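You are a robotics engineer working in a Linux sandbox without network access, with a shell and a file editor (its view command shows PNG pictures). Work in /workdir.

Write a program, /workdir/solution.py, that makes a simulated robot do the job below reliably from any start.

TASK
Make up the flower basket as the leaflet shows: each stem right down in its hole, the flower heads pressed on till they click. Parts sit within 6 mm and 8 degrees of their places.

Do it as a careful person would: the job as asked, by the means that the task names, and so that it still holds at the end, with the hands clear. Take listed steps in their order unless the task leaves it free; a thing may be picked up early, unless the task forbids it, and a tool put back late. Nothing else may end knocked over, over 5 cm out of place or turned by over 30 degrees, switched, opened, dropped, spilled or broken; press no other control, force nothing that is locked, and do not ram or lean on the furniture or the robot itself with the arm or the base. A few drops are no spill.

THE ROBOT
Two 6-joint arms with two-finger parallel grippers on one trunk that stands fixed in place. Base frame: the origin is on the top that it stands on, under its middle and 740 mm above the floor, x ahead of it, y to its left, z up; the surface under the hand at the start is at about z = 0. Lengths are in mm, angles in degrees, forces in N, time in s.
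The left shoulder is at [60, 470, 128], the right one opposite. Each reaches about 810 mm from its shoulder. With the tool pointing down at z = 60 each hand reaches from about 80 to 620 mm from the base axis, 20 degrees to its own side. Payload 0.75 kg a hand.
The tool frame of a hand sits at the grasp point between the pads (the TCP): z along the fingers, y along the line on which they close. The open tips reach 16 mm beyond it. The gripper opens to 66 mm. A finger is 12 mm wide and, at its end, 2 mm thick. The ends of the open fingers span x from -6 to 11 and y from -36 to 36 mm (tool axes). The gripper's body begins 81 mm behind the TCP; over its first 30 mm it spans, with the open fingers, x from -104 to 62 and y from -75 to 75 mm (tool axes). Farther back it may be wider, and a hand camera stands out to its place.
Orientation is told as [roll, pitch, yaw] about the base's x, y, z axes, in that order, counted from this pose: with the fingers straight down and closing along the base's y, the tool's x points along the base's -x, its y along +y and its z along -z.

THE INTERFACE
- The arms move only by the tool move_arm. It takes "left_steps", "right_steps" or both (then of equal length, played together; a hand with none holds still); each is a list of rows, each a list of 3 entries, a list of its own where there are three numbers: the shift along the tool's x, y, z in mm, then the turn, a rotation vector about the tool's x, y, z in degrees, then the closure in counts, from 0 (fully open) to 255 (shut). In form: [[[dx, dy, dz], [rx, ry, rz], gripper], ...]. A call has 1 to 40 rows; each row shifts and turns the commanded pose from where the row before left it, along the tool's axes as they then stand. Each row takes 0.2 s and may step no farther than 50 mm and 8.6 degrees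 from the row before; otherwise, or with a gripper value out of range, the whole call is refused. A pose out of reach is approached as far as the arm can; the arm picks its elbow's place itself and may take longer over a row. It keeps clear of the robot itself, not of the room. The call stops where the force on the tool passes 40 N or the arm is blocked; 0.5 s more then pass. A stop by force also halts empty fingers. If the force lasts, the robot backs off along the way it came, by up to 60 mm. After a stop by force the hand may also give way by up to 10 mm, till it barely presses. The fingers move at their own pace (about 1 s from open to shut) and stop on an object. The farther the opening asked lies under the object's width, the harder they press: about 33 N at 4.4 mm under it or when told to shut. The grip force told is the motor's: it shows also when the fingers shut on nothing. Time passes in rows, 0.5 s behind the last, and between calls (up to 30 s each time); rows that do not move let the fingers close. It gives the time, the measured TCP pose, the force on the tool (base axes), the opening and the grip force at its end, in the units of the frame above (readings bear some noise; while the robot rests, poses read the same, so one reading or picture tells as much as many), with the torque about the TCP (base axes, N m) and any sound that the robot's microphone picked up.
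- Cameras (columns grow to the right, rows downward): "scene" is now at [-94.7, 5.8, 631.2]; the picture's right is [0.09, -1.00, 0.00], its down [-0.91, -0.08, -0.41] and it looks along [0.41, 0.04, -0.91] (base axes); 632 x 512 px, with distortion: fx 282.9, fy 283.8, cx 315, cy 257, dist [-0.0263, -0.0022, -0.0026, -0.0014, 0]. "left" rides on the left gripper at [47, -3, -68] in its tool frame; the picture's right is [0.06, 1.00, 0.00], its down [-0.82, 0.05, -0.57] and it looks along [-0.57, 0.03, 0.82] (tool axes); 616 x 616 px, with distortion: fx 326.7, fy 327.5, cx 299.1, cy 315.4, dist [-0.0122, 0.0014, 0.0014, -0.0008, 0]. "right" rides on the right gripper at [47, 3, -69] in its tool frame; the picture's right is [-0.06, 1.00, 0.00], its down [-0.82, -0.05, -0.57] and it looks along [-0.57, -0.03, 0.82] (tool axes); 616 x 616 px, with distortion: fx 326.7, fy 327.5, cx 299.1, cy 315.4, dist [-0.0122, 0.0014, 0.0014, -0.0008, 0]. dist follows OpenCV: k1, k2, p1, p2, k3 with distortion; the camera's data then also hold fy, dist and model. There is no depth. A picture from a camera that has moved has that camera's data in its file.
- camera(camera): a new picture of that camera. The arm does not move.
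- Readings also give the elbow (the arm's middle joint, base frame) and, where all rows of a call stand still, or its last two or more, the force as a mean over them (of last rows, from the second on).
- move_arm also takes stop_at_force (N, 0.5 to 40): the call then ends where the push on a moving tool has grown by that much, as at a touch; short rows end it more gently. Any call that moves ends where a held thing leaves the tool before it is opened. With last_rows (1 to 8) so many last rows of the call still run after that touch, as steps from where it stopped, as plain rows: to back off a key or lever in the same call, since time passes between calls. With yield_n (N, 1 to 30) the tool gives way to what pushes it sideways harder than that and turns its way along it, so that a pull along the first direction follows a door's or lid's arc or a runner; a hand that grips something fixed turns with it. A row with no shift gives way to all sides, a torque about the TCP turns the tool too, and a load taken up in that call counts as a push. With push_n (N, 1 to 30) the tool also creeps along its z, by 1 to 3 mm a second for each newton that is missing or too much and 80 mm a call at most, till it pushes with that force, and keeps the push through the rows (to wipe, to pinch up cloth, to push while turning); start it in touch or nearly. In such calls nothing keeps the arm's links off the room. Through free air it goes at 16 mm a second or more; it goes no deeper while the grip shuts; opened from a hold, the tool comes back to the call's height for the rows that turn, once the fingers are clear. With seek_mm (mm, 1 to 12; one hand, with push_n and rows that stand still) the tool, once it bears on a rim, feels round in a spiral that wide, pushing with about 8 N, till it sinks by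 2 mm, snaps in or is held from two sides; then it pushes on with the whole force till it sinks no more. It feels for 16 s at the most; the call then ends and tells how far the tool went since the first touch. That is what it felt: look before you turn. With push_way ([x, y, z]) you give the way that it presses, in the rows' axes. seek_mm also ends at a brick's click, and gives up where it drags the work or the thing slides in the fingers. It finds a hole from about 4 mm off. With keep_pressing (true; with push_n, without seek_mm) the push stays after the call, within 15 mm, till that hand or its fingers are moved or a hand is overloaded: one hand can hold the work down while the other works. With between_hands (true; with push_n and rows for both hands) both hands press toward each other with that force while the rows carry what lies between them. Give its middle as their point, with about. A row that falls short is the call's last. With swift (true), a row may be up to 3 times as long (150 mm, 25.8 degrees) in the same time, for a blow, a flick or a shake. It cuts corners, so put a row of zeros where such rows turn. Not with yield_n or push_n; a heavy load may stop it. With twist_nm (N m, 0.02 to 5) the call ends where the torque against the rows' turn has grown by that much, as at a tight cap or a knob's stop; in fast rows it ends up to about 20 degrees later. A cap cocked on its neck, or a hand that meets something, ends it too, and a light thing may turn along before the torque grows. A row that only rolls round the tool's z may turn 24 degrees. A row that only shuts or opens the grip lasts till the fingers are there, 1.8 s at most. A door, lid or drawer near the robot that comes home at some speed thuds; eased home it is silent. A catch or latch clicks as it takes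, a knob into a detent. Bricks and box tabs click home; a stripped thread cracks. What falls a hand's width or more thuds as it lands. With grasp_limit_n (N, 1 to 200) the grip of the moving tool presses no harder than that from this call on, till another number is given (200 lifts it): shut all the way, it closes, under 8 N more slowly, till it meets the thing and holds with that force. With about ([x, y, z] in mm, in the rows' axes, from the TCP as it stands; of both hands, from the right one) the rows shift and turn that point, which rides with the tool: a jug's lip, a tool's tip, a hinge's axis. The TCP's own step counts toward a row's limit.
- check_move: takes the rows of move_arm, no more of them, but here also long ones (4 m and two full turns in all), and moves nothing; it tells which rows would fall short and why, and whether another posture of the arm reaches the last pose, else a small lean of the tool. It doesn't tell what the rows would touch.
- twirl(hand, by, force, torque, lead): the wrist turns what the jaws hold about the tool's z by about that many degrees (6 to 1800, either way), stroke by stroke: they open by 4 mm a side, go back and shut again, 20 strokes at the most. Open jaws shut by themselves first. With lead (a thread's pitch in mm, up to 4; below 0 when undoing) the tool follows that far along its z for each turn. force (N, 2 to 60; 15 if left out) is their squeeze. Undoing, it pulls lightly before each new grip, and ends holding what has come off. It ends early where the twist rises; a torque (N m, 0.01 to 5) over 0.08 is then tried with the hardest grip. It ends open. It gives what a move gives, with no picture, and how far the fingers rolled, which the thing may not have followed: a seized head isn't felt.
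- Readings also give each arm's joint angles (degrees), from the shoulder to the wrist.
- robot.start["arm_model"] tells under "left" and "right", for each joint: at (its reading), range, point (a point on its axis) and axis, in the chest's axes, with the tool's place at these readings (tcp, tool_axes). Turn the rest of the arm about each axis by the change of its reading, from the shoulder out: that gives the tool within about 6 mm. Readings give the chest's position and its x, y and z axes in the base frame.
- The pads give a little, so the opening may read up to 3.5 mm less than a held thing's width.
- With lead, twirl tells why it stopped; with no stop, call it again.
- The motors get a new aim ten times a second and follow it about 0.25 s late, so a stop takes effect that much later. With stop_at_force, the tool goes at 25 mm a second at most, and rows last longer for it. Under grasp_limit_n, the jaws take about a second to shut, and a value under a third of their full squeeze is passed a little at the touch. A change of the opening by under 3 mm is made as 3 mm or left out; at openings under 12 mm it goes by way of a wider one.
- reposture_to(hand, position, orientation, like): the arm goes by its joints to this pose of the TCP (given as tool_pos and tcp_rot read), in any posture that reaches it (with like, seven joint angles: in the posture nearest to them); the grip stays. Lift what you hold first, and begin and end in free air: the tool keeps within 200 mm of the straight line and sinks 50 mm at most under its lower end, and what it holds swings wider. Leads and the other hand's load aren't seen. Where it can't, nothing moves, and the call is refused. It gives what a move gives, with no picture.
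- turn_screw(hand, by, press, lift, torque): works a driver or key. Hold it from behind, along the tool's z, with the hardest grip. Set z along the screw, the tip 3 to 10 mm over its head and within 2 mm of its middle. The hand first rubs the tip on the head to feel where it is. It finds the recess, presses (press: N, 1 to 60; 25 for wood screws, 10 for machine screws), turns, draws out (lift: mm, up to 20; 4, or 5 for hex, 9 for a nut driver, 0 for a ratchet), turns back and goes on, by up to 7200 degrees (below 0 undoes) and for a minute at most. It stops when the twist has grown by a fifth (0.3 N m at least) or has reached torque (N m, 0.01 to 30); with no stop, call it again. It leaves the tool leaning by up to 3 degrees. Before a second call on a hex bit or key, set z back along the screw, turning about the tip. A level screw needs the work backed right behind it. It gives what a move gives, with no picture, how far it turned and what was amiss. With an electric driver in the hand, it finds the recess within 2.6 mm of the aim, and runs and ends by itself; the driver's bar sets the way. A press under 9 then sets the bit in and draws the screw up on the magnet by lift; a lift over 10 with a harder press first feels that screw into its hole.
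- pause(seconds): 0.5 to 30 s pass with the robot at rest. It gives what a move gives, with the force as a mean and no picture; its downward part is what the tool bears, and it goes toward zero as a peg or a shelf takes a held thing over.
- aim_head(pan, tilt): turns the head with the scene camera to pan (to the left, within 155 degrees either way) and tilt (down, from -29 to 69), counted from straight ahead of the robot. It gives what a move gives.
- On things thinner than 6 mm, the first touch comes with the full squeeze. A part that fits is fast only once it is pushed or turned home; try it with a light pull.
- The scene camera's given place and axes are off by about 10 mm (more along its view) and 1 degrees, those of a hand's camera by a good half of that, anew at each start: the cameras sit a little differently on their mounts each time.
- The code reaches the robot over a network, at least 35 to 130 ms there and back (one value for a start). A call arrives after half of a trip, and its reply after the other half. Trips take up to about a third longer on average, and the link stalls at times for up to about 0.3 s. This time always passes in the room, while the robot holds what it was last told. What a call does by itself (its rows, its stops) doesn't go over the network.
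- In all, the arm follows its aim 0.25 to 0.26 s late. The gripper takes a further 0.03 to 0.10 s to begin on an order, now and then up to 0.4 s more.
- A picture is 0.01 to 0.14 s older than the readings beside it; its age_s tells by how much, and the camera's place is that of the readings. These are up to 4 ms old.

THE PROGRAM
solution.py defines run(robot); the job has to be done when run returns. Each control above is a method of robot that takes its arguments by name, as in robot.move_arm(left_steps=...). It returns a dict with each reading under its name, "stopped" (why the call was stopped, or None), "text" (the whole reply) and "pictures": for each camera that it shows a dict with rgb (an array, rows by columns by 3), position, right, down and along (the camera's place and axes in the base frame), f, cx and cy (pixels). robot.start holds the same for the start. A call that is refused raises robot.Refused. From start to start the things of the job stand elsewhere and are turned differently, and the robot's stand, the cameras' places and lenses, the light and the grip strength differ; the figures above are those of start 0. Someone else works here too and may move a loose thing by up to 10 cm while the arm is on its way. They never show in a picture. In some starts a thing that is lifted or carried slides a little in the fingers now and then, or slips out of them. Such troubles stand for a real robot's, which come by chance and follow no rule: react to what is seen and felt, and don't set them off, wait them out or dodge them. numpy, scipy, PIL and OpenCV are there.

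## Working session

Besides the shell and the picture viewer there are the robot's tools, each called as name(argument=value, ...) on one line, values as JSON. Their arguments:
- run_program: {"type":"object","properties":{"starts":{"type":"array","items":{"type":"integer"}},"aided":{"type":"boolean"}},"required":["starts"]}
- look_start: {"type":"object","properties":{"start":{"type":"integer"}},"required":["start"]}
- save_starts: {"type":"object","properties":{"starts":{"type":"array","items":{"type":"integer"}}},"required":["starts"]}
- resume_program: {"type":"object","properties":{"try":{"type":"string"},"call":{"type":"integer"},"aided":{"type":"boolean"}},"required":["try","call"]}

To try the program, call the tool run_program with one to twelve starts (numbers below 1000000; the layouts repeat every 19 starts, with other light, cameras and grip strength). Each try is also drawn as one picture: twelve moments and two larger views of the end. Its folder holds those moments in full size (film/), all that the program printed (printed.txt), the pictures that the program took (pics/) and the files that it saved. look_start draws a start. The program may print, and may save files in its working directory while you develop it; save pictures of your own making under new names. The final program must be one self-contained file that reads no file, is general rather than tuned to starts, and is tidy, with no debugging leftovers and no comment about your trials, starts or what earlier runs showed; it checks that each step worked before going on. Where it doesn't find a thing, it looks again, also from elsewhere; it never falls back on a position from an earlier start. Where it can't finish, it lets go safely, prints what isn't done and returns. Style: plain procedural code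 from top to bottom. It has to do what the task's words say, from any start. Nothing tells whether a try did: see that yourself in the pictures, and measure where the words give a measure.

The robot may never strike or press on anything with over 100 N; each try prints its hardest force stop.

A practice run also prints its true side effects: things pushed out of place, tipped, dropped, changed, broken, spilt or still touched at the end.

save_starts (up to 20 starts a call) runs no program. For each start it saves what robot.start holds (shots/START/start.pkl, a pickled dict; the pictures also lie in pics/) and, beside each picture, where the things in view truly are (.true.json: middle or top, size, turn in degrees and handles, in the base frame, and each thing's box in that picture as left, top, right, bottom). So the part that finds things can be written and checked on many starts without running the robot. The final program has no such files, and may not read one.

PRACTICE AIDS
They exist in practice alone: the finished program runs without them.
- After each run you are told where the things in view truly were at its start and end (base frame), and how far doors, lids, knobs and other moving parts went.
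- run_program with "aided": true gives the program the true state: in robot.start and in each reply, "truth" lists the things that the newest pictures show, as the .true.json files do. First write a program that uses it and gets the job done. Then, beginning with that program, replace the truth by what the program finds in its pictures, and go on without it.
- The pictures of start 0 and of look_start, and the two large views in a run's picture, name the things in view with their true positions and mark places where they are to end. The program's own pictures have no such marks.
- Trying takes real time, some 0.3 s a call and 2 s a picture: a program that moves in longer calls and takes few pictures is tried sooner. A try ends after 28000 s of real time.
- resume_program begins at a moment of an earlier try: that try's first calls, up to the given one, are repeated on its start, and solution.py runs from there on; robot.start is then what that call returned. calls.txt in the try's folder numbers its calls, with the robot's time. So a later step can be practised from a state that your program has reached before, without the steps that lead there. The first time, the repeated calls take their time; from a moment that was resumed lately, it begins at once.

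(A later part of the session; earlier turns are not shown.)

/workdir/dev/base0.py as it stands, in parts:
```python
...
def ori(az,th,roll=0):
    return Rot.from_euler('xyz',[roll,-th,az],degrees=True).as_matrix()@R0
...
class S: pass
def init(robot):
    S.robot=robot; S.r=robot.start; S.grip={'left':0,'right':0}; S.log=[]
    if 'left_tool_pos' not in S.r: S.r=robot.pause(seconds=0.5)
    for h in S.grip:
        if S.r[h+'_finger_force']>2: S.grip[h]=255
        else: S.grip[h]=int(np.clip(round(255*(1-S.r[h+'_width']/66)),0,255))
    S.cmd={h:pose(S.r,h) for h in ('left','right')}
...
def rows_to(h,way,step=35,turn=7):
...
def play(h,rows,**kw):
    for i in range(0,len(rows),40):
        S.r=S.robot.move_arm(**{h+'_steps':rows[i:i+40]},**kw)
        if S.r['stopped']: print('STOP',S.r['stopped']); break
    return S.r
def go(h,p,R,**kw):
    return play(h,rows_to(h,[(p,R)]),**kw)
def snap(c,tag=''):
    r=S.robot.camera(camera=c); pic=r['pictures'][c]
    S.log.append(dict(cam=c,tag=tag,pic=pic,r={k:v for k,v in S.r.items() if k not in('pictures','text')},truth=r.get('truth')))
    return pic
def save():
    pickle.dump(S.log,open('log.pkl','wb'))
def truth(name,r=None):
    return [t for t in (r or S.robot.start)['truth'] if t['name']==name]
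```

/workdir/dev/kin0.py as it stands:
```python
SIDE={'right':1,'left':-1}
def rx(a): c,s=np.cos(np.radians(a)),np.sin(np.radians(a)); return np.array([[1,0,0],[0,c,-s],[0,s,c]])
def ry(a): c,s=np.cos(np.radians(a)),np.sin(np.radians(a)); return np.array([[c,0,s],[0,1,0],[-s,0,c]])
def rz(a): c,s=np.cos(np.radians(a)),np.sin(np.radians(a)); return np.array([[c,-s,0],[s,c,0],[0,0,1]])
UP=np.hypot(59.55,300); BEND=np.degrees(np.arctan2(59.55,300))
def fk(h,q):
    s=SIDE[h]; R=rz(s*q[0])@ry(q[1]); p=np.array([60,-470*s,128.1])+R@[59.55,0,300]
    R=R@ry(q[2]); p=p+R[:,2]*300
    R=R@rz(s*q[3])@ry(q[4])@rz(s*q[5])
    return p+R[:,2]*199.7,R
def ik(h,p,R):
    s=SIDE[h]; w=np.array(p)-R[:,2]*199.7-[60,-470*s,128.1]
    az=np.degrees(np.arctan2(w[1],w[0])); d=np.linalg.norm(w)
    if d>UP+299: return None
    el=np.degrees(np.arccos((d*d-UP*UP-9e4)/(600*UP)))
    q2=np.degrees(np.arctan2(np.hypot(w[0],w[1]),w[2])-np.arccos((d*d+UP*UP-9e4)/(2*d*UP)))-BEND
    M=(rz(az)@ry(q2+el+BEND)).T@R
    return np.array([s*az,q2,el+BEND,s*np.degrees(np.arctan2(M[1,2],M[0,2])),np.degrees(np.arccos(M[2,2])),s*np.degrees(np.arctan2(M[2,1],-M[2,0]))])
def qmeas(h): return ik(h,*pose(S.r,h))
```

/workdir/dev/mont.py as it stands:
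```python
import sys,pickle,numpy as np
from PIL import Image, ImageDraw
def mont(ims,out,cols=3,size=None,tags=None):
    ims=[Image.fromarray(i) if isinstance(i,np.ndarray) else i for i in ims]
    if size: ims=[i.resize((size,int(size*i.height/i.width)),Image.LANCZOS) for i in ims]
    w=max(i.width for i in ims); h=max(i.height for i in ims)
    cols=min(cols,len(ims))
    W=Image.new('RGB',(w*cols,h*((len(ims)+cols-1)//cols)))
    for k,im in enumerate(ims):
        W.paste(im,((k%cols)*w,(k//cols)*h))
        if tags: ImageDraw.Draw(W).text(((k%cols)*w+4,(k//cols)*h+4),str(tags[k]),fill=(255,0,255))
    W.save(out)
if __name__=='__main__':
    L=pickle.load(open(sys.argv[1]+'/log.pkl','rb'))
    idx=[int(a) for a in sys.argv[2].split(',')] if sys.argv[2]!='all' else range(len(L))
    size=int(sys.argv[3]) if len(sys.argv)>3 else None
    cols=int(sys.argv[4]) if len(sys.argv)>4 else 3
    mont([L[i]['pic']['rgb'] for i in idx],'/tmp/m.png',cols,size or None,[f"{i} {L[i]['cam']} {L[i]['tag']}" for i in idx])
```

run_program(starts=[2,8])

```text
start 2: the program ran to its end; ended at 133 s after 82 calls; force stops 0; side effects: none; picture: runs/006_start2/film.png
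truly, at the start (base frame, mm): foam-filled basket middle [314.0, 40.0, 31.0], turned -90.0 degrees; short stem middle [262.0, -125.0, 44.0], turned -85.0 degrees; long stem middle [320.0, -119.0, 59.0], turned -85.0 degrees; leaf sprig middle [277.0, -289.0, 48.0], turned -85.0 degrees; short stem middle [267.0, -179.0, 44.0], turned -85.0 degrees; long stem middle [325.0, -174.0, 59.0], turned -85.0 degrees; leaf sprig middle [335.0, -283.0, 48.0], turned -85.0 degrees; short stem middle [272.0, -234.0, 44.0], turned -85.0 degrees; long stem middle [330.0, -229.0, 59.0], turned -85.0 degrees; leaf sprig middle [388.0, -223.0, 48.0], turned -85.0 degrees; lily middle [381.0, -169.0, 89.0], turned -85.0 degrees; cosmos head middle [267.0, 332.0, 17.0], turned -86.0 degrees; pompom head middle [341.0, 337.0, 24.0], turned -86.0 degrees; cosmos head middle [272.0, 262.0, 17.0], turned -86.0 degrees; pompom head middle [346.0, 268.0, 24.0], turned -86.0 degrees; cosmos head middle [278.0, 192.0, 17.0], turned -86.0 degrees
truly, at the end (base frame, mm): foam-filled basket middle [314.0, 40.0, 31.0], turned -90.0 degrees; short stem middle [262.0, -125.0, 44.0], turned -85.0 degrees; long stem middle [320.0, -119.0, 59.0], turned -85.0 degrees; leaf sprig middle [277.0, -289.0, 48.0], turned -85.0 degrees; short stem middle [267.0, -179.0, 44.0], turned -85.0 degrees; long stem middle [325.0, -174.0, 59.0], turned -85.0 degrees; leaf sprig middle [335.0, -283.0, 48.0], turned -85.0 degrees; short stem middle [272.0, -234.0, 44.0], turned -85.0 degrees; long stem middle [330.0, -229.0, 59.0], turned -85.0 degrees; leaf sprig middle [388.0, -223.0, 48.0], turned -85.0 degrees; lily middle [381.0, -169.0, 89.0], turned -85.0 degrees; cosmos head middle [267.0, 332.0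, 17.0], turned -86.0 degrees; pompom head middle [341.0, 337.0, 24.0], turned -86.0 degrees; cosmos head middle [272.0, 262.0, 17.0], turned -86.0 degrees; pompom head middle [346.0, 268.0, 24.0], turned -86.0 degrees; cosmos head middle [278.0, 192.0, 17.0], turned -86.0 degrees
 -1 -1 -1 -1 -1] [-0.21 -1.75 -0.6  -0.18 -0.34 -0.32] [-0.22 -1.72 -0.54 -0.16 -0.33 -0.34] [0.8, 1.4, -4.6]
right [300, 0, 230] [ 1 -1  1 -1 -1  1] [-0.03 -1.72 -0.23  0.15 -0.07 -0.36] [-0.02 -1.66 -0.29  0.07 -0.06 -0.22] [6.1, 10.5, 1.8]
right [300, 0, 230] [-1  1 -1  1  1 -1] [-0.17 -0.44 -0.76 -0.1   0.    0.05] [-0.17 -0.48 -0.66 -0.11 -0.05  0.05] [-5.8, -8.6, -2.8]
right [330, 70, 200] [1 1 1 1 1 1] [ 0.13 -0.36 -0.21  0.53  0.16 -0.1 ] [ 0.09 -0.37 -0.29  0.55  0.15 -0.15] [-0.8, 0.7, 2.4]
right [330, 70, 200] [-1 -1 -1 -1 -1 -1] [ 0.07 -1.79 -1.16 -0.35 -0.14  0.15] [ 0.06 -1.75 -1.04 -0.34 -0.2   0.13] [2.2, 3.3, -4.4]
right [330, 70, 200] [ 1 -1  1 -1 -1  1] [ 0.23 -1.97 -0.16 -0.12 -0.07  0.23] [ 0.22 -1.94 -0.18 -0.12 -0.08  0.22] [7.4, 13.1, 1.9]
right [330, 70, 200] [-1  1 -1  1  1 -1] [-0.09 -0.48 -0.65  0.19 -0.07  0.03] [-0.08 -0.54 -0.52  0.18 -0.15  0.04] [-6.1, -11.3, -3.2]
left [300, 200, 220] [1 1 1 1 1 1] [ 0.13 -0.03  0.01  0.31 -0.11 -0.1 ] [ 0.13 -0.04 -0.05  0.3  -0.13 -0.1 ] [0.9, -0.2, 2.0]
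left [300, 200, 220] [-1 -1 -1 -1 -1 -1] [-0.02 -1.35 -0.87 -0.03 -0.08 -0.15] [-0.04 -1.37 -0.8  -0.01 -0.04 -0.18] [1.1, -1.8, -4.2]
left [300, 200, 220] [ 1 -1  1 -1 -1  1] [ 0.21 -1.4   0.17 -0.23 -0.36  0.36] [ 0.21 -1.37  0.12 -0.23 -0.34  0.36] [5.9, -5.6, 2.4]
left [300, 200, 220] [-1  1 -1  1  1 -1] [ 0.08 -0.13 -1.03  0.06  0.26  0.21] [ 0.08 -0.18 -0.93  0.05  0.2   0.21] [-5.1, 5.5, -4.2]
left [300, 0, 230] [1 1 1 1 1 1] [ 0.15 -0.47  0.19  0.09 -0.33  0.05] [ 0.12 -0.46  0.08  0.12 -0.23  0.02] [0.1, 2.3, 1.7]
left [300, 0, 230] [-1 -1 -1 -1 -1 -1] [-0.13 -1.93 -0.64 -0.   -0.43 -0.37] [-0.16 -1.91 -0.56  0.03 -0.44 -0.41] [0.0, -2.7, -3.7]
left [300, 0, 230] [ 1 -1  1 -1 -1  1] [-0.16 -1.78  0.01  0.34 -0.26 -0.41] [-0.16 -1.73 -0.04  0.34 -0.26 -0.41] [5.9, -12.4, 2.9]
left [300, 0, 230] [-1  1 -1  1  1 -1] [-0.09 -0.21 -0.93 -0.08  0.04  0.01] [-0.09 -0.25 -0.85 -0.08  0.    0.01] [-3.5, 7.1, -2.7]
left [330, -70, 200] [1 1 1 1 1 1] [ 0.26 -0.21 -0.16 -0.01 -0.02  0.13] [ 0.21 -0.31 -0.05  0.02 -0.15  0.07] [0.7, -1.0, 3.3]
left [330, -70, 200] [-1 -1 -1 -1 -1 -1] [-0.18 -1.65 -0.64  0.2  -0.22 -0.49] [-0.18 -1.58 -0.69  0.21 -0.13 -0.49] [3.2, -7.0, -0.8]
left [330, -70, 200] [ 1 -1  1 -1 -1  1] [ 0.19 -1.58  0.22 -0.17 -0.43 -0.08] [ 0.18 -1.55  0.14 -0.16 -0.39 -0.1 ] [6.6, -11.2, 2.6]
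left [330, -70, 200] [-1  1 -1  1  1 -1] [ 0.07 -0.58 -1.   -0.32 -0.01  0.32] [ 0.06 -0.56 -1.02 -0.31  0.09  0.3 ] [-4.8, 8.3, -3.8]

start 8: the program ran to its end; ended at 125 s after 82 calls; force stops 0; side effects: none; picture: runs/006_start8/film.png
truly, at the start (base frame, mm): foam-filled basket middle [334.0, 6.0, 31.0], turned -161.0 degrees; short stem middle [273.0, -136.0, 44.0], turned -91.0 degrees; long stem middle [331.0, -136.0, 59.0], turned -91.0 degrees; leaf sprig middle [271.0, -301.0, 48.0], turned -91.0 degrees; short stem middle [272.0, -191.0, 44.0], turned -91.0 degrees; long stem middle [330.0, -191.0, 59.0], turned -91.0 degrees; leaf sprig middle [329.0, -301.0, 48.0], turned -91.0 degrees; short stem middle [271.0, -246.0, 44.0], turned -91.0 degrees; long stem middle [329.0, -246.0, 59.0], turned -91.0 degrees; leaf sprig middle [387.0, -247.0, 48.0], turned -91.0 degrees; lily middle [387.0, -192.0, 89.0], turned -91.0 degrees; cosmos head middle [264.0, 319.0, 17.0], turned -82.0 degrees; pompom head middle [337.0, 329.0, 24.0], turned -82.0 degrees; cosmos head middle [274.0, 249.0, 17.0], turned -82.0 degrees; pompom head middle [347.0, 260.0, 24.0], turned -82.0 degrees; cosmos head middle [284.0, 180.0, 17.0], turned -82.0 degrees
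truly, at the end (base frame, mm): foam-filled basket middle [334.0, 6.0, 31.0], turned -161.0 degrees; short stem middle [273.0, -136.0, 44.0], turned -91.0 degrees; long stem middle [331.0, -136.0, 59.0], turned -91.0 degrees; leaf sprig middle [271.0, -301.0, 48.0], turned -91.0 degrees; short stem middle [272.0, -191.0, 44.0], turned -91.0 degrees; long stem middle [330.0, -191.0, 59.0], turned -91.0 degrees; leaf sprig middle [329.0, -301.0, 48.0], turned -91.0 degrees; short stem middle [271.0, -246.0, 44.0], turned -91.0 degrees; long stem middle [329.0, -246.0, 59.0], turned -91.0 degrees; leaf sprig middle [387.0, -247.0, 48.0], turned -91.0 degrees; lily middle [387.0, -192.0, 89.0], turned -91.0 degrees; cosmos head middle [264.0, 319.0, 17.0], turned -82.0 degrees; pompom head middle [337.0, 329.0, 24.0], turned -82.0 degrees; cosmos head middle [274.0, 249.0, 17.0], turned -82.0 degrees; pompom head middle [347.0, 260.0, 24.0], turned -82.0 degrees; cosmos head middle [284.0, 180.0, 17.0], turned -82.0 degrees
1 -1 -1 -1 -1 -1] [-0.08 -1.55 -0.86 -0.34 -0.37 -0.03] [-0.   -1.47 -0.86 -0.39 -0.35  0.07] [2.4, 5.8, -1.8]
right [300, 0, 230] [ 1 -1  1 -1 -1  1] [ 0.03 -1.8  -0.18  0.15 -0.14 -0.22] [ 0.01 -1.76 -0.21  0.16 -0.15 -0.24] [5.4, 10.2, 1.2]
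right [300, 0, 230] [-1  1 -1  1  1 -1] [-0.19 -0.37 -1.28  0.08  0.64 -0.1 ] [-0.14 -0.4  -1.19 -0.09  0.6   0.04] [-3.1, -5.5, -2.8]
right [330, 70, 200] [1 1 1 1 1 1] [ 0.01 -0.51 -0.07  0.4   0.07 -0.03] [-0.   -0.48 -0.25  0.41  0.22 -0.05] [0.8, 0.6, 2.8]
right [330, 70, 200] [-1 -1 -1 -1 -1 -1] [-0.39 -1.9  -0.9   0.13 -0.   -0.37] [-0.38 -1.81 -0.9   0.12  0.   -0.35] [0.8, 1.3, -3.4]
right [330, 70, 200] [ 1 -1  1 -1 -1  1] [ 0.12 -2.12  0.11 -0.01 -0.59 -0.26] [ 0.11 -2.03 -0.04 -0.   -0.43 -0.27] [6.4, 13.4, 0.8]
right [330, 70, 200] [-1  1 -1  1  1 -1] [-0.12 -0.51 -0.69 -0.05 -0.    0.16] [-0.11 -0.54 -0.62 -0.06 -0.04  0.17] [-3.8, -7.9, -0.9]
left [300, 200, 220] [1 1 1 1 1 1] [-0.    0.01 -0.07  0.29  0.04 -0.03] [ 0.03 -0.04 -0.14  0.27 -0.03  0.  ] [0.7, 0.1, 1.7]
left [300, 200, 220] [-1 -1 -1 -1 -1 -1] [-0.08 -1.06 -0.81 -0.14 -0.42  0.23] [-0.07 -1.03 -0.77 -0.14 -0.4   0.24] [0.1, -1.2, -3.7]
left [300, 200, 220] [ 1 -1  1 -1 -1  1] [ 0.05 -1.21  0.05  0.12 -0.36 -0.13] [ 0.03 -1.17 -0.01  0.13 -0.34 -0.14] [4.8, -6.2, 2.8]
left [300, 200, 220] [-1  1 -1  1  1 -1] [-0.27 -0.33 -0.73  0.24 -0.05 -0.1 ] [-0.3  -0.37 -0.64  0.28 -0.12 -0.24] [-4.9, 4.2, -3.6]
left [300, 0, 230] [1 1 1 1 1 1] [ 0.17 -0.17 -0.23  0.38  0.17 -0.12] [ 0.16 -0.22 -0.21  0.38  0.11 -0.13] [1.2, -0.2, 2.5]
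left [300, 0, 230] [-1 -1 -1 -1 -1 -1] [-0.07 -1.55 -0.9  -0.35 -0.23  0.16] [-0.06 -1.49 -0.87 -0.35 -0.22  0.17] [2.0, -1.8, -3.6]
left [300, 0, 230] [ 1 -1  1 -1 -1  1] [ 0.3  -1.77  0.09 -0.34 -0.31  0.06] [ 0.3  -1.72  0.05 -0.34 -0.31  0.06] [4.7, -11.0, 2.8]
left [300, 0, 230] [-1  1 -1  1  1 -1] [-0.12 -0.33 -0.78  0.18 -0.01  0.  ] [-0.1  -0.31 -0.79  0.17  0.08  0.02] [-4.5, 8.9, -3.7]
left [330, -70, 200] [1 1 1 1 1 1] [ 0.19 -0.36 -0.35  0.16  0.31  0.11] [ 0.18 -0.33 -0.49  0.17  0.42  0.1 ] [1.7, -1.9, 2.8]
left [330, -70, 200] [-1 -1 -1 -1 -1 -1] [-0.24 -1.69 -0.86  0.15 -0.46 -0.42] [-0.25 -1.71 -0.74  0.16 -0.46 -0.44] [1.5, -0.9, -4.4]
left [330, -70, 200] [ 1 -1  1 -1 -1  1] [ 0.12 -1.75  0.36 -0.2  -0.61 -0.04] [ 0.1  -1.71  0.3  -0.19 -0.58 -0.06] [6.7, -10.7, 1.9]
left [330, -70, 200] [-1  1 -1  1  1 -1] [-0.13 -0.52 -0.69  0.11 -0.2  -0.12] [-0.12 -0.51 -0.69  0.1  -0.1  -0.11] [-5.1, 10.5, -3.4]
```

```bash
cd /workdir; cat > dev/fr1.py <<'EOF'
exec(open('dev/base0.py').read()); exec(open('dev/kin0.py').read())
def jac(h,q):
    p,R=fk(h,q); J=np.zeros((6,6))
    for j in range(6):
        d=np.zeros(6); d[j]=.01; p1,R1=fk(h,q+d); J[:3,j]=(p1-p)/.01; J[3:,j]=Rot.from_matrix(R1@R.T).as_rotvec(degrees=True)/.01
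    return J
for run in ('006_start2','006_start8'):
  for hand in ('left','right'):
    D=[d for d in pickle.load(open(f'runs/{run}/fr.pkl','rb')) if d[0]==hand]
    A=[];y=[]
    for h,q,d,e,e2 in D:
        J=jac(h,q); p,R=fk(h,q); reach=np.linalg.norm((p-R[:,2]*150)[:2]-[60,-470*SIDE[h]])/500
        M=np.c_[np.diag(np.sign(d)),np.eye(6)[:,[0,1,2,4]],np.eye(6)[:,1]*(reach-1)]
        W=np.diag([1,1,1,1.5,1.5,1.5])
        A.append(W@J@M); y.append(W@J@e)
    A=np.vstack(A); y=np.concatenate(y); x=np.linalg.lstsq(A,y,rcond=None)[0]
    r=(y-A@x).reshape(-1,6)
    print(run,hand,x,'res rms',r.std(0)/[1,1,1,1.5,1.5,1.5],'max',abs(r).max(0))
EOF
python3 dev/fr1.py
```

```text
006_start2 left [ 0.11  0.61  0.47  0.17  0.01  0.08  0.04 -1.07 -0.34 -0.23 -0.57] res rms [0.56 0.48 1.41 0.2  0.16 0.13] max [1.37 0.92 2.29 0.55 0.41 0.3 ]
006_start2 right [ 0.13  0.67  0.37  0.08  0.17  0.13  0.02 -1.12 -0.56  0.04 -0.96] res rms [0.98 0.71 1.52 0.17 0.18 0.1 ] max [2.35 1.26 2.94 0.56 0.44 0.3 ]
006_start8 left [ 0.16  0.6   0.42  0.14  0.15  0.03  0.02 -1.08 -0.38 -0.22 -1.06] res rms [0.39 0.47 0.84 0.09 0.13 0.1 ] max [0.84 0.87 1.54 0.27 0.32 0.29]
006_start8 right [ 0.16  0.66  0.31  0.13  0.13  0.02 -0.02 -1.22 -0.45 -0.12 -1.53] res rms [0.62 0.6  1.29 0.14 0.14 0.09] max [1.3  1.04 2.32 0.39 0.46 0.31]
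```

```bash
cd /workdir
cat > dev/e5.py <<'EOF'
def run(robot):
    init(robot)
    B=np.array(truth('foam-filled basket')[0]['centre']); B[2]=58
    for h,sg in (('left',-1),('right',1)):
        p=[250,-sg*270,290]
        S.r=robot.reposture_to(hand=h,position=p,orientation=[0,-20,sg*35]); S.cmd[h]=(np.array(p,float),ori(sg*35,20))
    snap('scene','clear')
    for h,sg in (('right',1),('left',-1)):
        a0=abs(np.degrees(np.arctan2(B[1]+sg*470,B[0]-60)))
        for az,th,dist,off,roll in [(0,30,290,.5,0),(-35,35,250,.55,0),(-30,20,200,.3,15),(0,15,190,.2,0),(30,25,190,.35,-15),(25,40,200,.6,0),(0,35,150,.5,0),(-15,40,160,.6,0),(0,25,260,.6,0),(-40,15,240,.4,0),(15,30,170,.45,10),(0,30,200,.45,-10)]:
            R=ori(sg*(a0+az),th)@rz(roll)
            cam=R@np.array([47,0,-68.]); al=R@np.array([-.57,0,.82]); dn=R@np.array([-.82,0,-.57])
            p=B-(al*np.cos(off)-dn*np.sin(off))*dist-cam
            if h=='right' and p[1]<B[1]-70: p[2]=max(p[2],205)
            q=ik(h,p,R)
            if q is None or q[2]<20 or q[4]>124 or q[4]<8: continue
            play(h,rows_to(h,[(p,R)]*4)); snap(h,f'basket {az} {th}')
        go(h,[250,-sg*270,290],ori(sg*35,20))
    S.log[0]['start']={k:v for k,v in robot.start.items() if k!='text'}
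    save()
EOF
cat dev/base0.py dev/kin0.py dev/e5.py > solution.py
```

```text
(no output)
```

run_program(starts=[2,3,6,9,13,15], aided=true)

```text
start 2: the program ran to its end; ended at 65 s after 53 calls; force stops 0; side effects: none; picture: runs/007_start2/film.png
truly, at the start (base frame, mm): foam-filled basket middle [314.0, 40.0, 31.0], turned -90.0 degrees; short stem middle [262.0, -125.0, 44.0], turned -85.0 degrees; long stem middle [320.0, -119.0, 59.0], turned -85.0 degrees; leaf sprig middle [277.0, -289.0, 48.0], turned -85.0 degrees; short stem middle [267.0, -179.0, 44.0], turned -85.0 degrees; long stem middle [325.0, -174.0, 59.0], turned -85.0 degrees; leaf sprig middle [335.0, -283.0, 48.0], turned -85.0 degrees; short stem middle [272.0, -234.0, 44.0], turned -85.0 degrees; long stem middle [330.0, -229.0, 59.0], turned -85.0 degrees; leaf sprig middle [388.0, -223.0, 48.0], turned -85.0 degrees; lily middle [381.0, -169.0, 89.0], turned -85.0 degrees; cosmos head middle [267.0, 332.0, 17.0], turned -86.0 degrees; pompom head middle [341.0, 337.0, 24.0], turned -86.0 degrees; cosmos head middle [272.0, 262.0, 17.0], turned -86.0 degrees; pompom head middle [346.0, 268.0, 24.0], turned -86.0 degrees; cosmos head middle [278.0, 192.0, 17.0], turned -86.0 degrees
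truly, at the end (base frame, mm): foam-filled basket middle [314.0, 40.0, 31.0], turned -90.0 degrees; short stem middle [262.0, -125.0, 44.0], turned -85.0 degrees; long stem middle [320.0, -119.0, 59.0], turned -85.0 degrees; leaf sprig middle [277.0, -289.0, 48.0], turned -85.0 degrees; short stem middle [267.0, -179.0, 44.0], turned -85.0 degrees; long stem middle [325.0, -174.0, 59.0], turned -85.0 degrees; leaf sprig middle [335.0, -283.0, 48.0], turned -85.0 degrees; short stem middle [272.0, -234.0, 44.0], turned -85.0 degrees; long stem middle [330.0, -229.0, 59.0], turned -85.0 degrees; leaf sprig middle [388.0, -223.0, 48.0], turned -85.0 degrees; lily middle [381.0, -169.0, 89.0], turned -85.0 degrees; cosmos head middle [267.0, 332.0, 17.0], turned -86.0 degrees; pompom head middle [341.0, 337.0, 24.0], turned -86.0 degrees; cosmos head middle [272.0, 262.0, 17.0], turned -86.0 degrees; pompom head middle [346.0, 268.0, 24.0], turned -86.0 degrees; cosmos head middle [278.0, 192.0, 17.0], turned -86.0 degrees

start 3: the program ran to its end; ended at 64 s after 53 calls; force stops 0; side effects: none; picture: runs/007_start3/film.png
truly, at the start (base frame, mm): foam-filled basket middle [327.0, 48.0, 31.0], turned -88.0 degrees; short stem middle [268.0, -131.0, 44.0], turned -92.0 degrees; long stem middle [326.0, -132.0, 59.0], turned -92.0 degrees; leaf sprig middle [263.0, -296.0, 48.0], turned -92.0 degrees; short stem middle [266.0, -186.0, 44.0], turned -92.0 degrees; long stem middle [324.0, -187.0, 59.0], turned -92.0 degrees; leaf sprig middle [436.0, -298.0, 10.0], turned 140.0 degrees; short stem middle [265.0, -241.0, 44.0], turned -92.0 degrees; long stem middle [323.0, -242.0, 59.0], turned -92.0 degrees; leaf sprig middle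 [306.0, -312.0, 50.0], turned 173.0 degrees; lily middle [381.0, -189.0, 89.0], turned -91.0 degrees; cosmos head middle [290.0, 335.0, 17.0], turned -89.0 degrees; pompom head middle [364.0, 337.0, 24.0], turned -89.0 degrees; cosmos head middle [291.0, 265.0, 17.0], turned -89.0 degrees; pompom head middle [365.0, 267.0, 24.0], turned -89.0 degrees; cosmos head middle [293.0, 195.0, 17.0], turned -89.0 degrees
truly, at the end (base frame, mm): foam-filled basket middle [327.0, 48.0, 31.0], turned -88.0 degrees; short stem middle [268.0, -131.0, 44.0], turned -92.0 degrees; long stem middle [326.0, -132.0, 59.0], turned -92.0 degrees; leaf sprig middle [263.0, -296.0, 48.0], turned -92.0 degrees; short stem middle [266.0, -186.0, 44.0], turned -92.0 degrees; long stem middle [324.0, -187.0, 59.0], turned -92.0 degrees; leaf sprig middle [436.0, -298.0, 10.0], turned 140.0 degrees; short stem middle [265.0, -241.0, 44.0], turned -92.0 degrees; long stem middle [323.0, -242.0, 59.0], turned -92.0 degrees; leaf sprig middle [306.0, -312.0, 50.0], turned 173.0 degrees; lily middle [381.0, -189.0, 89.0], turned -91.0 degrees; cosmos head middle [290.0, 335.0, 17.0], turned -89.0 degrees; pompom head middle [364.0, 337.0, 24.0], turned -89.0 degrees; cosmos head middle [291.0, 265.0, 17.0], turned -89.0 degrees; pompom head middle [365.0, 267.0, 24.0], turned -89.0 degrees; cosmos head middle [293.0, 195.0, 17.0], turned -89.0 degrees

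start 6: the program ran to its end; ended at 63 s after 53 calls; force stops 0; side effects: none; picture: runs/007_start6/film.png
truly, at the start (base frame, mm): foam-filled basket middle [338.0, -6.0, 31.0], turned -92.0 degrees; short stem middle [277.0, -178.0, 44.0], turned -92.0 degrees; long stem middle [335.0, -180.0, 59.0], turned -92.0 degrees; leaf sprig middle [271.0, -343.0, 48.0], turned -92.0 degrees; short stem middle [275.0, -233.0, 44.0], turned -92.0 degrees; long stem middle [333.0, -235.0, 59.0], turned -92.0 degrees; leaf sprig middle [355.0, -517.0, 10.0], turned -109.0 degrees; short stem middle [273.0, -288.0, 44.0], turned -92.0 degrees; long stem middle [331.0, -290.0, 59.0], turned -92.0 degrees; leaf sprig middle [555.0, -232.0, 11.0], turned 128.0 degrees; lily middle [446.0, -194.0, 12.0], turned -162.0 degrees; cosmos head middle [289.0, 285.0, 17.0], turned -90.0 degrees; pompom head middle [363.0, 285.0, 24.0], turned -90.0 degrees; cosmos head middle [289.0, 215.0, 17.0], turned -90.0 degrees; pompom head middle [363.0, 215.0, 24.0], turned -90.0 degrees; cosmos head middle [289.0, 145.0, 17.0], turned -90.0 degrees
truly, at the end (base frame, mm): foam-filled basket middle [338.0, -6.0, 31.0], turned -92.0 degrees; short stem middle [277.0, -178.0, 44.0], turned -92.0 degrees; long stem middle [335.0, -180.0, 59.0], turned -92.0 degrees; leaf sprig middle [271.0, -343.0, 48.0], turned -92.0 degrees; short stem middle [275.0, -233.0, 44.0], turned -92.0 degrees; long stem middle [333.0, -235.0, 59.0], turned -92.0 degrees; leaf sprig middle [355.0, -517.0, 10.0], turned -109.0 degrees; short stem middle [273.0, -288.0, 44.0], turned -92.0 degrees; long stem middle [331.0, -290.0, 59.0], turned -92.0 degrees; leaf sprig middle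 [555.0, -232.0, 11.0], turned 128.0 degrees; lily middle [446.0, -194.0, 12.0], turned -162.0 degrees; cosmos head middle [289.0, 285.0, 17.0], turned -90.0 degrees; pompom head middle [363.0, 285.0, 24.0], turned -90.0 degrees; cosmos head middle [289.0, 215.0, 17.0], turned -90.0 degrees; pompom head middle [363.0, 215.0, 24.0], turned -90.0 degrees; cosmos head middle [289.0, 145.0, 17.0], turned -90.0 degrees

start 9: the program ran to its end; ended at 58 s after 51 calls; force stops 0; side effects: none; picture: runs/007_start9/film.png
truly, at the start (base frame, mm): foam-filled basket middle [324.0, -83.0, 31.0], turned -97.0 degrees; short stem middle [267.0, -233.0, 44.0], turned -90.0 degrees; long stem middle [325.0, -232.0, 59.0], turned -90.0 degrees; leaf sprig middle [267.0, -397.0, 48.0], turned -90.0 degrees; short stem middle [267.0, -288.0, 44.0], turned -90.0 degrees; long stem middle [325.0, -287.0, 59.0], turned -90.0 degrees; leaf sprig middle [325.0, -397.0, 48.0], turned -90.0 degrees; short stem middle [267.0, -343.0, 44.0], turned -90.0 degrees; long stem middle [325.0, -342.0, 59.0], turned -90.0 degrees; leaf sprig middle [436.0, -195.0, 10.0], turned -149.0 degrees; lily middle [382.0, -288.0, 89.0], turned -90.0 degrees; cosmos head middle [285.0, 253.0, 17.0], turned -92.0 degrees; pompom head middle [359.0, 250.0, 24.0], turned -92.0 degrees; cosmos head middle [282.0, 183.0, 17.0], turned -92.0 degrees; pompom head middle [356.0, 180.0, 24.0], turned -92.0 degrees; cosmos head middle [279.0, 113.0, 17.0], turned -92.0 degrees
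truly, at the end (base frame, mm): foam-filled basket middle [324.0, -83.0, 31.0], turned -97.0 degrees; short stem middle [267.0, -233.0, 44.0], turned -90.0 degrees; long stem middle [325.0, -232.0, 59.0], turned -90.0 degrees; leaf sprig middle [267.0, -397.0, 48.0], turned -90.0 degrees; short stem middle [267.0, -288.0, 44.0], turned -90.0 degrees; long stem middle [325.0, -287.0, 59.0], turned -90.0 degrees; leaf sprig middle [325.0, -397.0, 48.0], turned -90.0 degrees; short stem middle [267.0, -343.0, 44.0], turned -90.0 degrees; long stem middle [325.0, -342.0, 59.0], turned -90.0 degrees; leaf sprig middle [436.0, -195.0, 10.0], turned -149.0 degrees; lily middle [382.0, -288.0, 89.0], turned -90.0 degrees; cosmos head middle [285.0, 253.0, 17.0], turned -92.0 degrees; pompom head middle [359.0, 250.0, 24.0], turned -92.0 degrees; cosmos head middle [282.0, 183.0, 17.0], turned -92.0 degrees; pompom head middle [356.0, 180.0, 24.0], turned -92.0 degrees; cosmos head middle [279.0, 113.0, 17.0], turned -92.0 degrees

start 13: the program ran to its end; ended at 60 s after 53 calls; force stops 0; side effects: none; picture: runs/007_start13/film.png
truly, at the start (base frame, mm): foam-filled basket middle [335.0, 16.0, 31.0], turned -93.0 degrees; short stem middle [251.0, -117.0, 44.0], turned -89.0 degrees; long stem middle [309.0, -116.0, 59.0], turned -89.0 degrees; leaf sprig middle [254.0, -282.0, 48.0], turned -89.0 degrees; short stem middle [252.0, -172.0, 44.0], turned -89.0 degrees; long stem middle [310.0, -171.0, 59.0], turned -89.0 degrees; leaf sprig middle [364.0, -310.0, 50.0], turned -42.0 degrees; short stem middle [253.0, -227.0, 44.0], turned -89.0 degrees; long stem middle [311.0, -226.0, 59.0], turned -89.0 degrees; leaf sprig middle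 [369.0, -225.0, 48.0], turned -89.0 degrees; lily middle [367.0, -170.0, 89.0], turned -89.0 degrees; cosmos head middle [257.0, 332.0, 17.0], turned -84.0 degrees; pompom head middle [330.0, 340.0, 24.0], turned -84.0 degrees; cosmos head middle [264.0, 263.0, 17.0], turned -84.0 degrees; pompom head middle [337.0, 270.0, 24.0], turned -84.0 degrees; cosmos head middle [271.0, 193.0, 17.0], turned -84.0 degrees
truly, at the end (base frame, mm): foam-filled basket middle [335.0, 16.0, 31.0], turned -93.0 degrees; short stem middle [251.0, -117.0, 44.0], turned -89.0 degrees; long stem middle [309.0, -116.0, 59.0], turned -89.0 degrees; leaf sprig middle [254.0, -282.0, 48.0], turned -89.0 degrees; short stem middle [252.0, -172.0, 44.0], turned -89.0 degrees; long stem middle [310.0, -171.0, 59.0], turned -89.0 degrees; leaf sprig middle [364.0, -310.0, 50.0], turned -42.0 degrees; short stem middle [253.0, -227.0, 44.0], turned -89.0 degrees; long stem middle [311.0, -226.0, 59.0], turned -89.0 degrees; leaf sprig middle [369.0, -225.0, 48.0], turned -89.0 degrees; lily middle [367.0, -170.0, 89.0], turned -89.0 degrees; cosmos head middle [257.0, 332.0, 17.0], turned -84.0 degrees; pompom head middle [330.0, 340.0, 24.0], turned -84.0 degrees; cosmos head middle [264.0, 263.0, 17.0], turned -84.0 degrees; pompom head middle [337.0, 270.0, 24.0], turned -84.0 degrees; cosmos head middle [271.0, 193.0, 17.0], turned -84.0 degrees

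start 15: the program ran to its end; ended at 63 s after 53 calls; force stops 0; side effects: none; picture: runs/007_start15/film.png
truly, at the start (base frame, mm): foam-filled basket middle [293.0, 26.0, 31.0], turned 110.0 degrees; short stem middle [276.0, -133.0, 44.0], turned -88.0 degrees; long stem middle [334.0, -131.0, 59.0], turned -88.0 degrees; leaf sprig middle [299.0, -328.0, 50.0], turned 148.0 degrees; short stem middle [278.0, -188.0, 44.0], turned -88.0 degrees; long stem middle [336.0, -186.0, 59.0], turned -88.0 degrees; leaf sprig middle [434.0, -319.0, 10.0], turned -46.0 degrees; short stem middle [280.0, -243.0, 44.0], turned -88.0 degrees; long stem middle [338.0, -241.0, 59.0], turned -88.0 degrees; leaf sprig middle [396.0, -239.0, 48.0], turned -88.0 degrees; lily middle [394.0, -185.0, 89.0], turned -88.0 degrees; cosmos head middle [261.0, 336.0, 17.0], turned -86.0 degrees; pompom head middle [335.0, 341.0, 24.0], turned -86.0 degrees; cosmos head middle [266.0, 267.0, 17.0], turned -86.0 degrees; pompom head middle [339.0, 272.0, 24.0], turned -86.0 degrees; cosmos head middle [270.0, 197.0, 17.0], turned -86.0 degrees
truly, at the end (base frame, mm): foam-filled basket middle [293.0, 26.0, 31.0], turned 110.0 degrees; short stem middle [276.0, -133.0, 44.0], turned -88.0 degrees; long stem middle [334.0, -131.0, 59.0], turned -88.0 degrees; leaf sprig middle [299.0, -328.0, 50.0], turned 148.0 degrees; short stem middle [278.0, -188.0, 44.0], turned -88.0 degrees; long stem middle [336.0, -186.0, 59.0], turned -88.0 degrees; leaf sprig middle [434.0, -319.0, 10.0], turned -46.0 degrees; short stem middle [280.0, -243.0, 44.0], turned -88.0 degrees; long stem middle [338.0, -241.0, 59.0], turned -88.0 degrees; leaf sprig middle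 [396.0, -239.0, 48.0], turned -88.0 degrees; lily middle [394.0, -185.0, 89.0], turned -88.0 degrees; cosmos head middle [261.0, 336.0, 17.0], turned -86.0 degrees; pompom head middle [335.0, 341.0, 24.0], turned -86.0 degrees; cosmos head middle [266.0, 267.0, 17.0], turned -86.0 degrees; pompom head middle [339.0, 272.0, 24.0], turned -86.0 degrees; cosmos head middle [270.0, 197.0, 17.0], turned -86.0 degrees
```

```bash
cd /workdir; python3 -c "
import pickle,sys; sys.path.insert(0,'dev')
from mont import *
ims=[];
for s in (2,3,6,9,13,15):
    L=pickle.load(open(f'runs/007_start{s}/log.pkl','rb')); ims.append(L[0]['pic']['rgb'])
mont(ims,'/tmp/m.png',3)
L=pickle.load(open(f'runs/007_start6/log.pkl','rb'))
mont([e['pic']['rgb'] for e in L[1:]],'/tmp/m2.png',8,230,[e['tag'][6:] for e in L[1:]])
"
```

```text
(no output)
```

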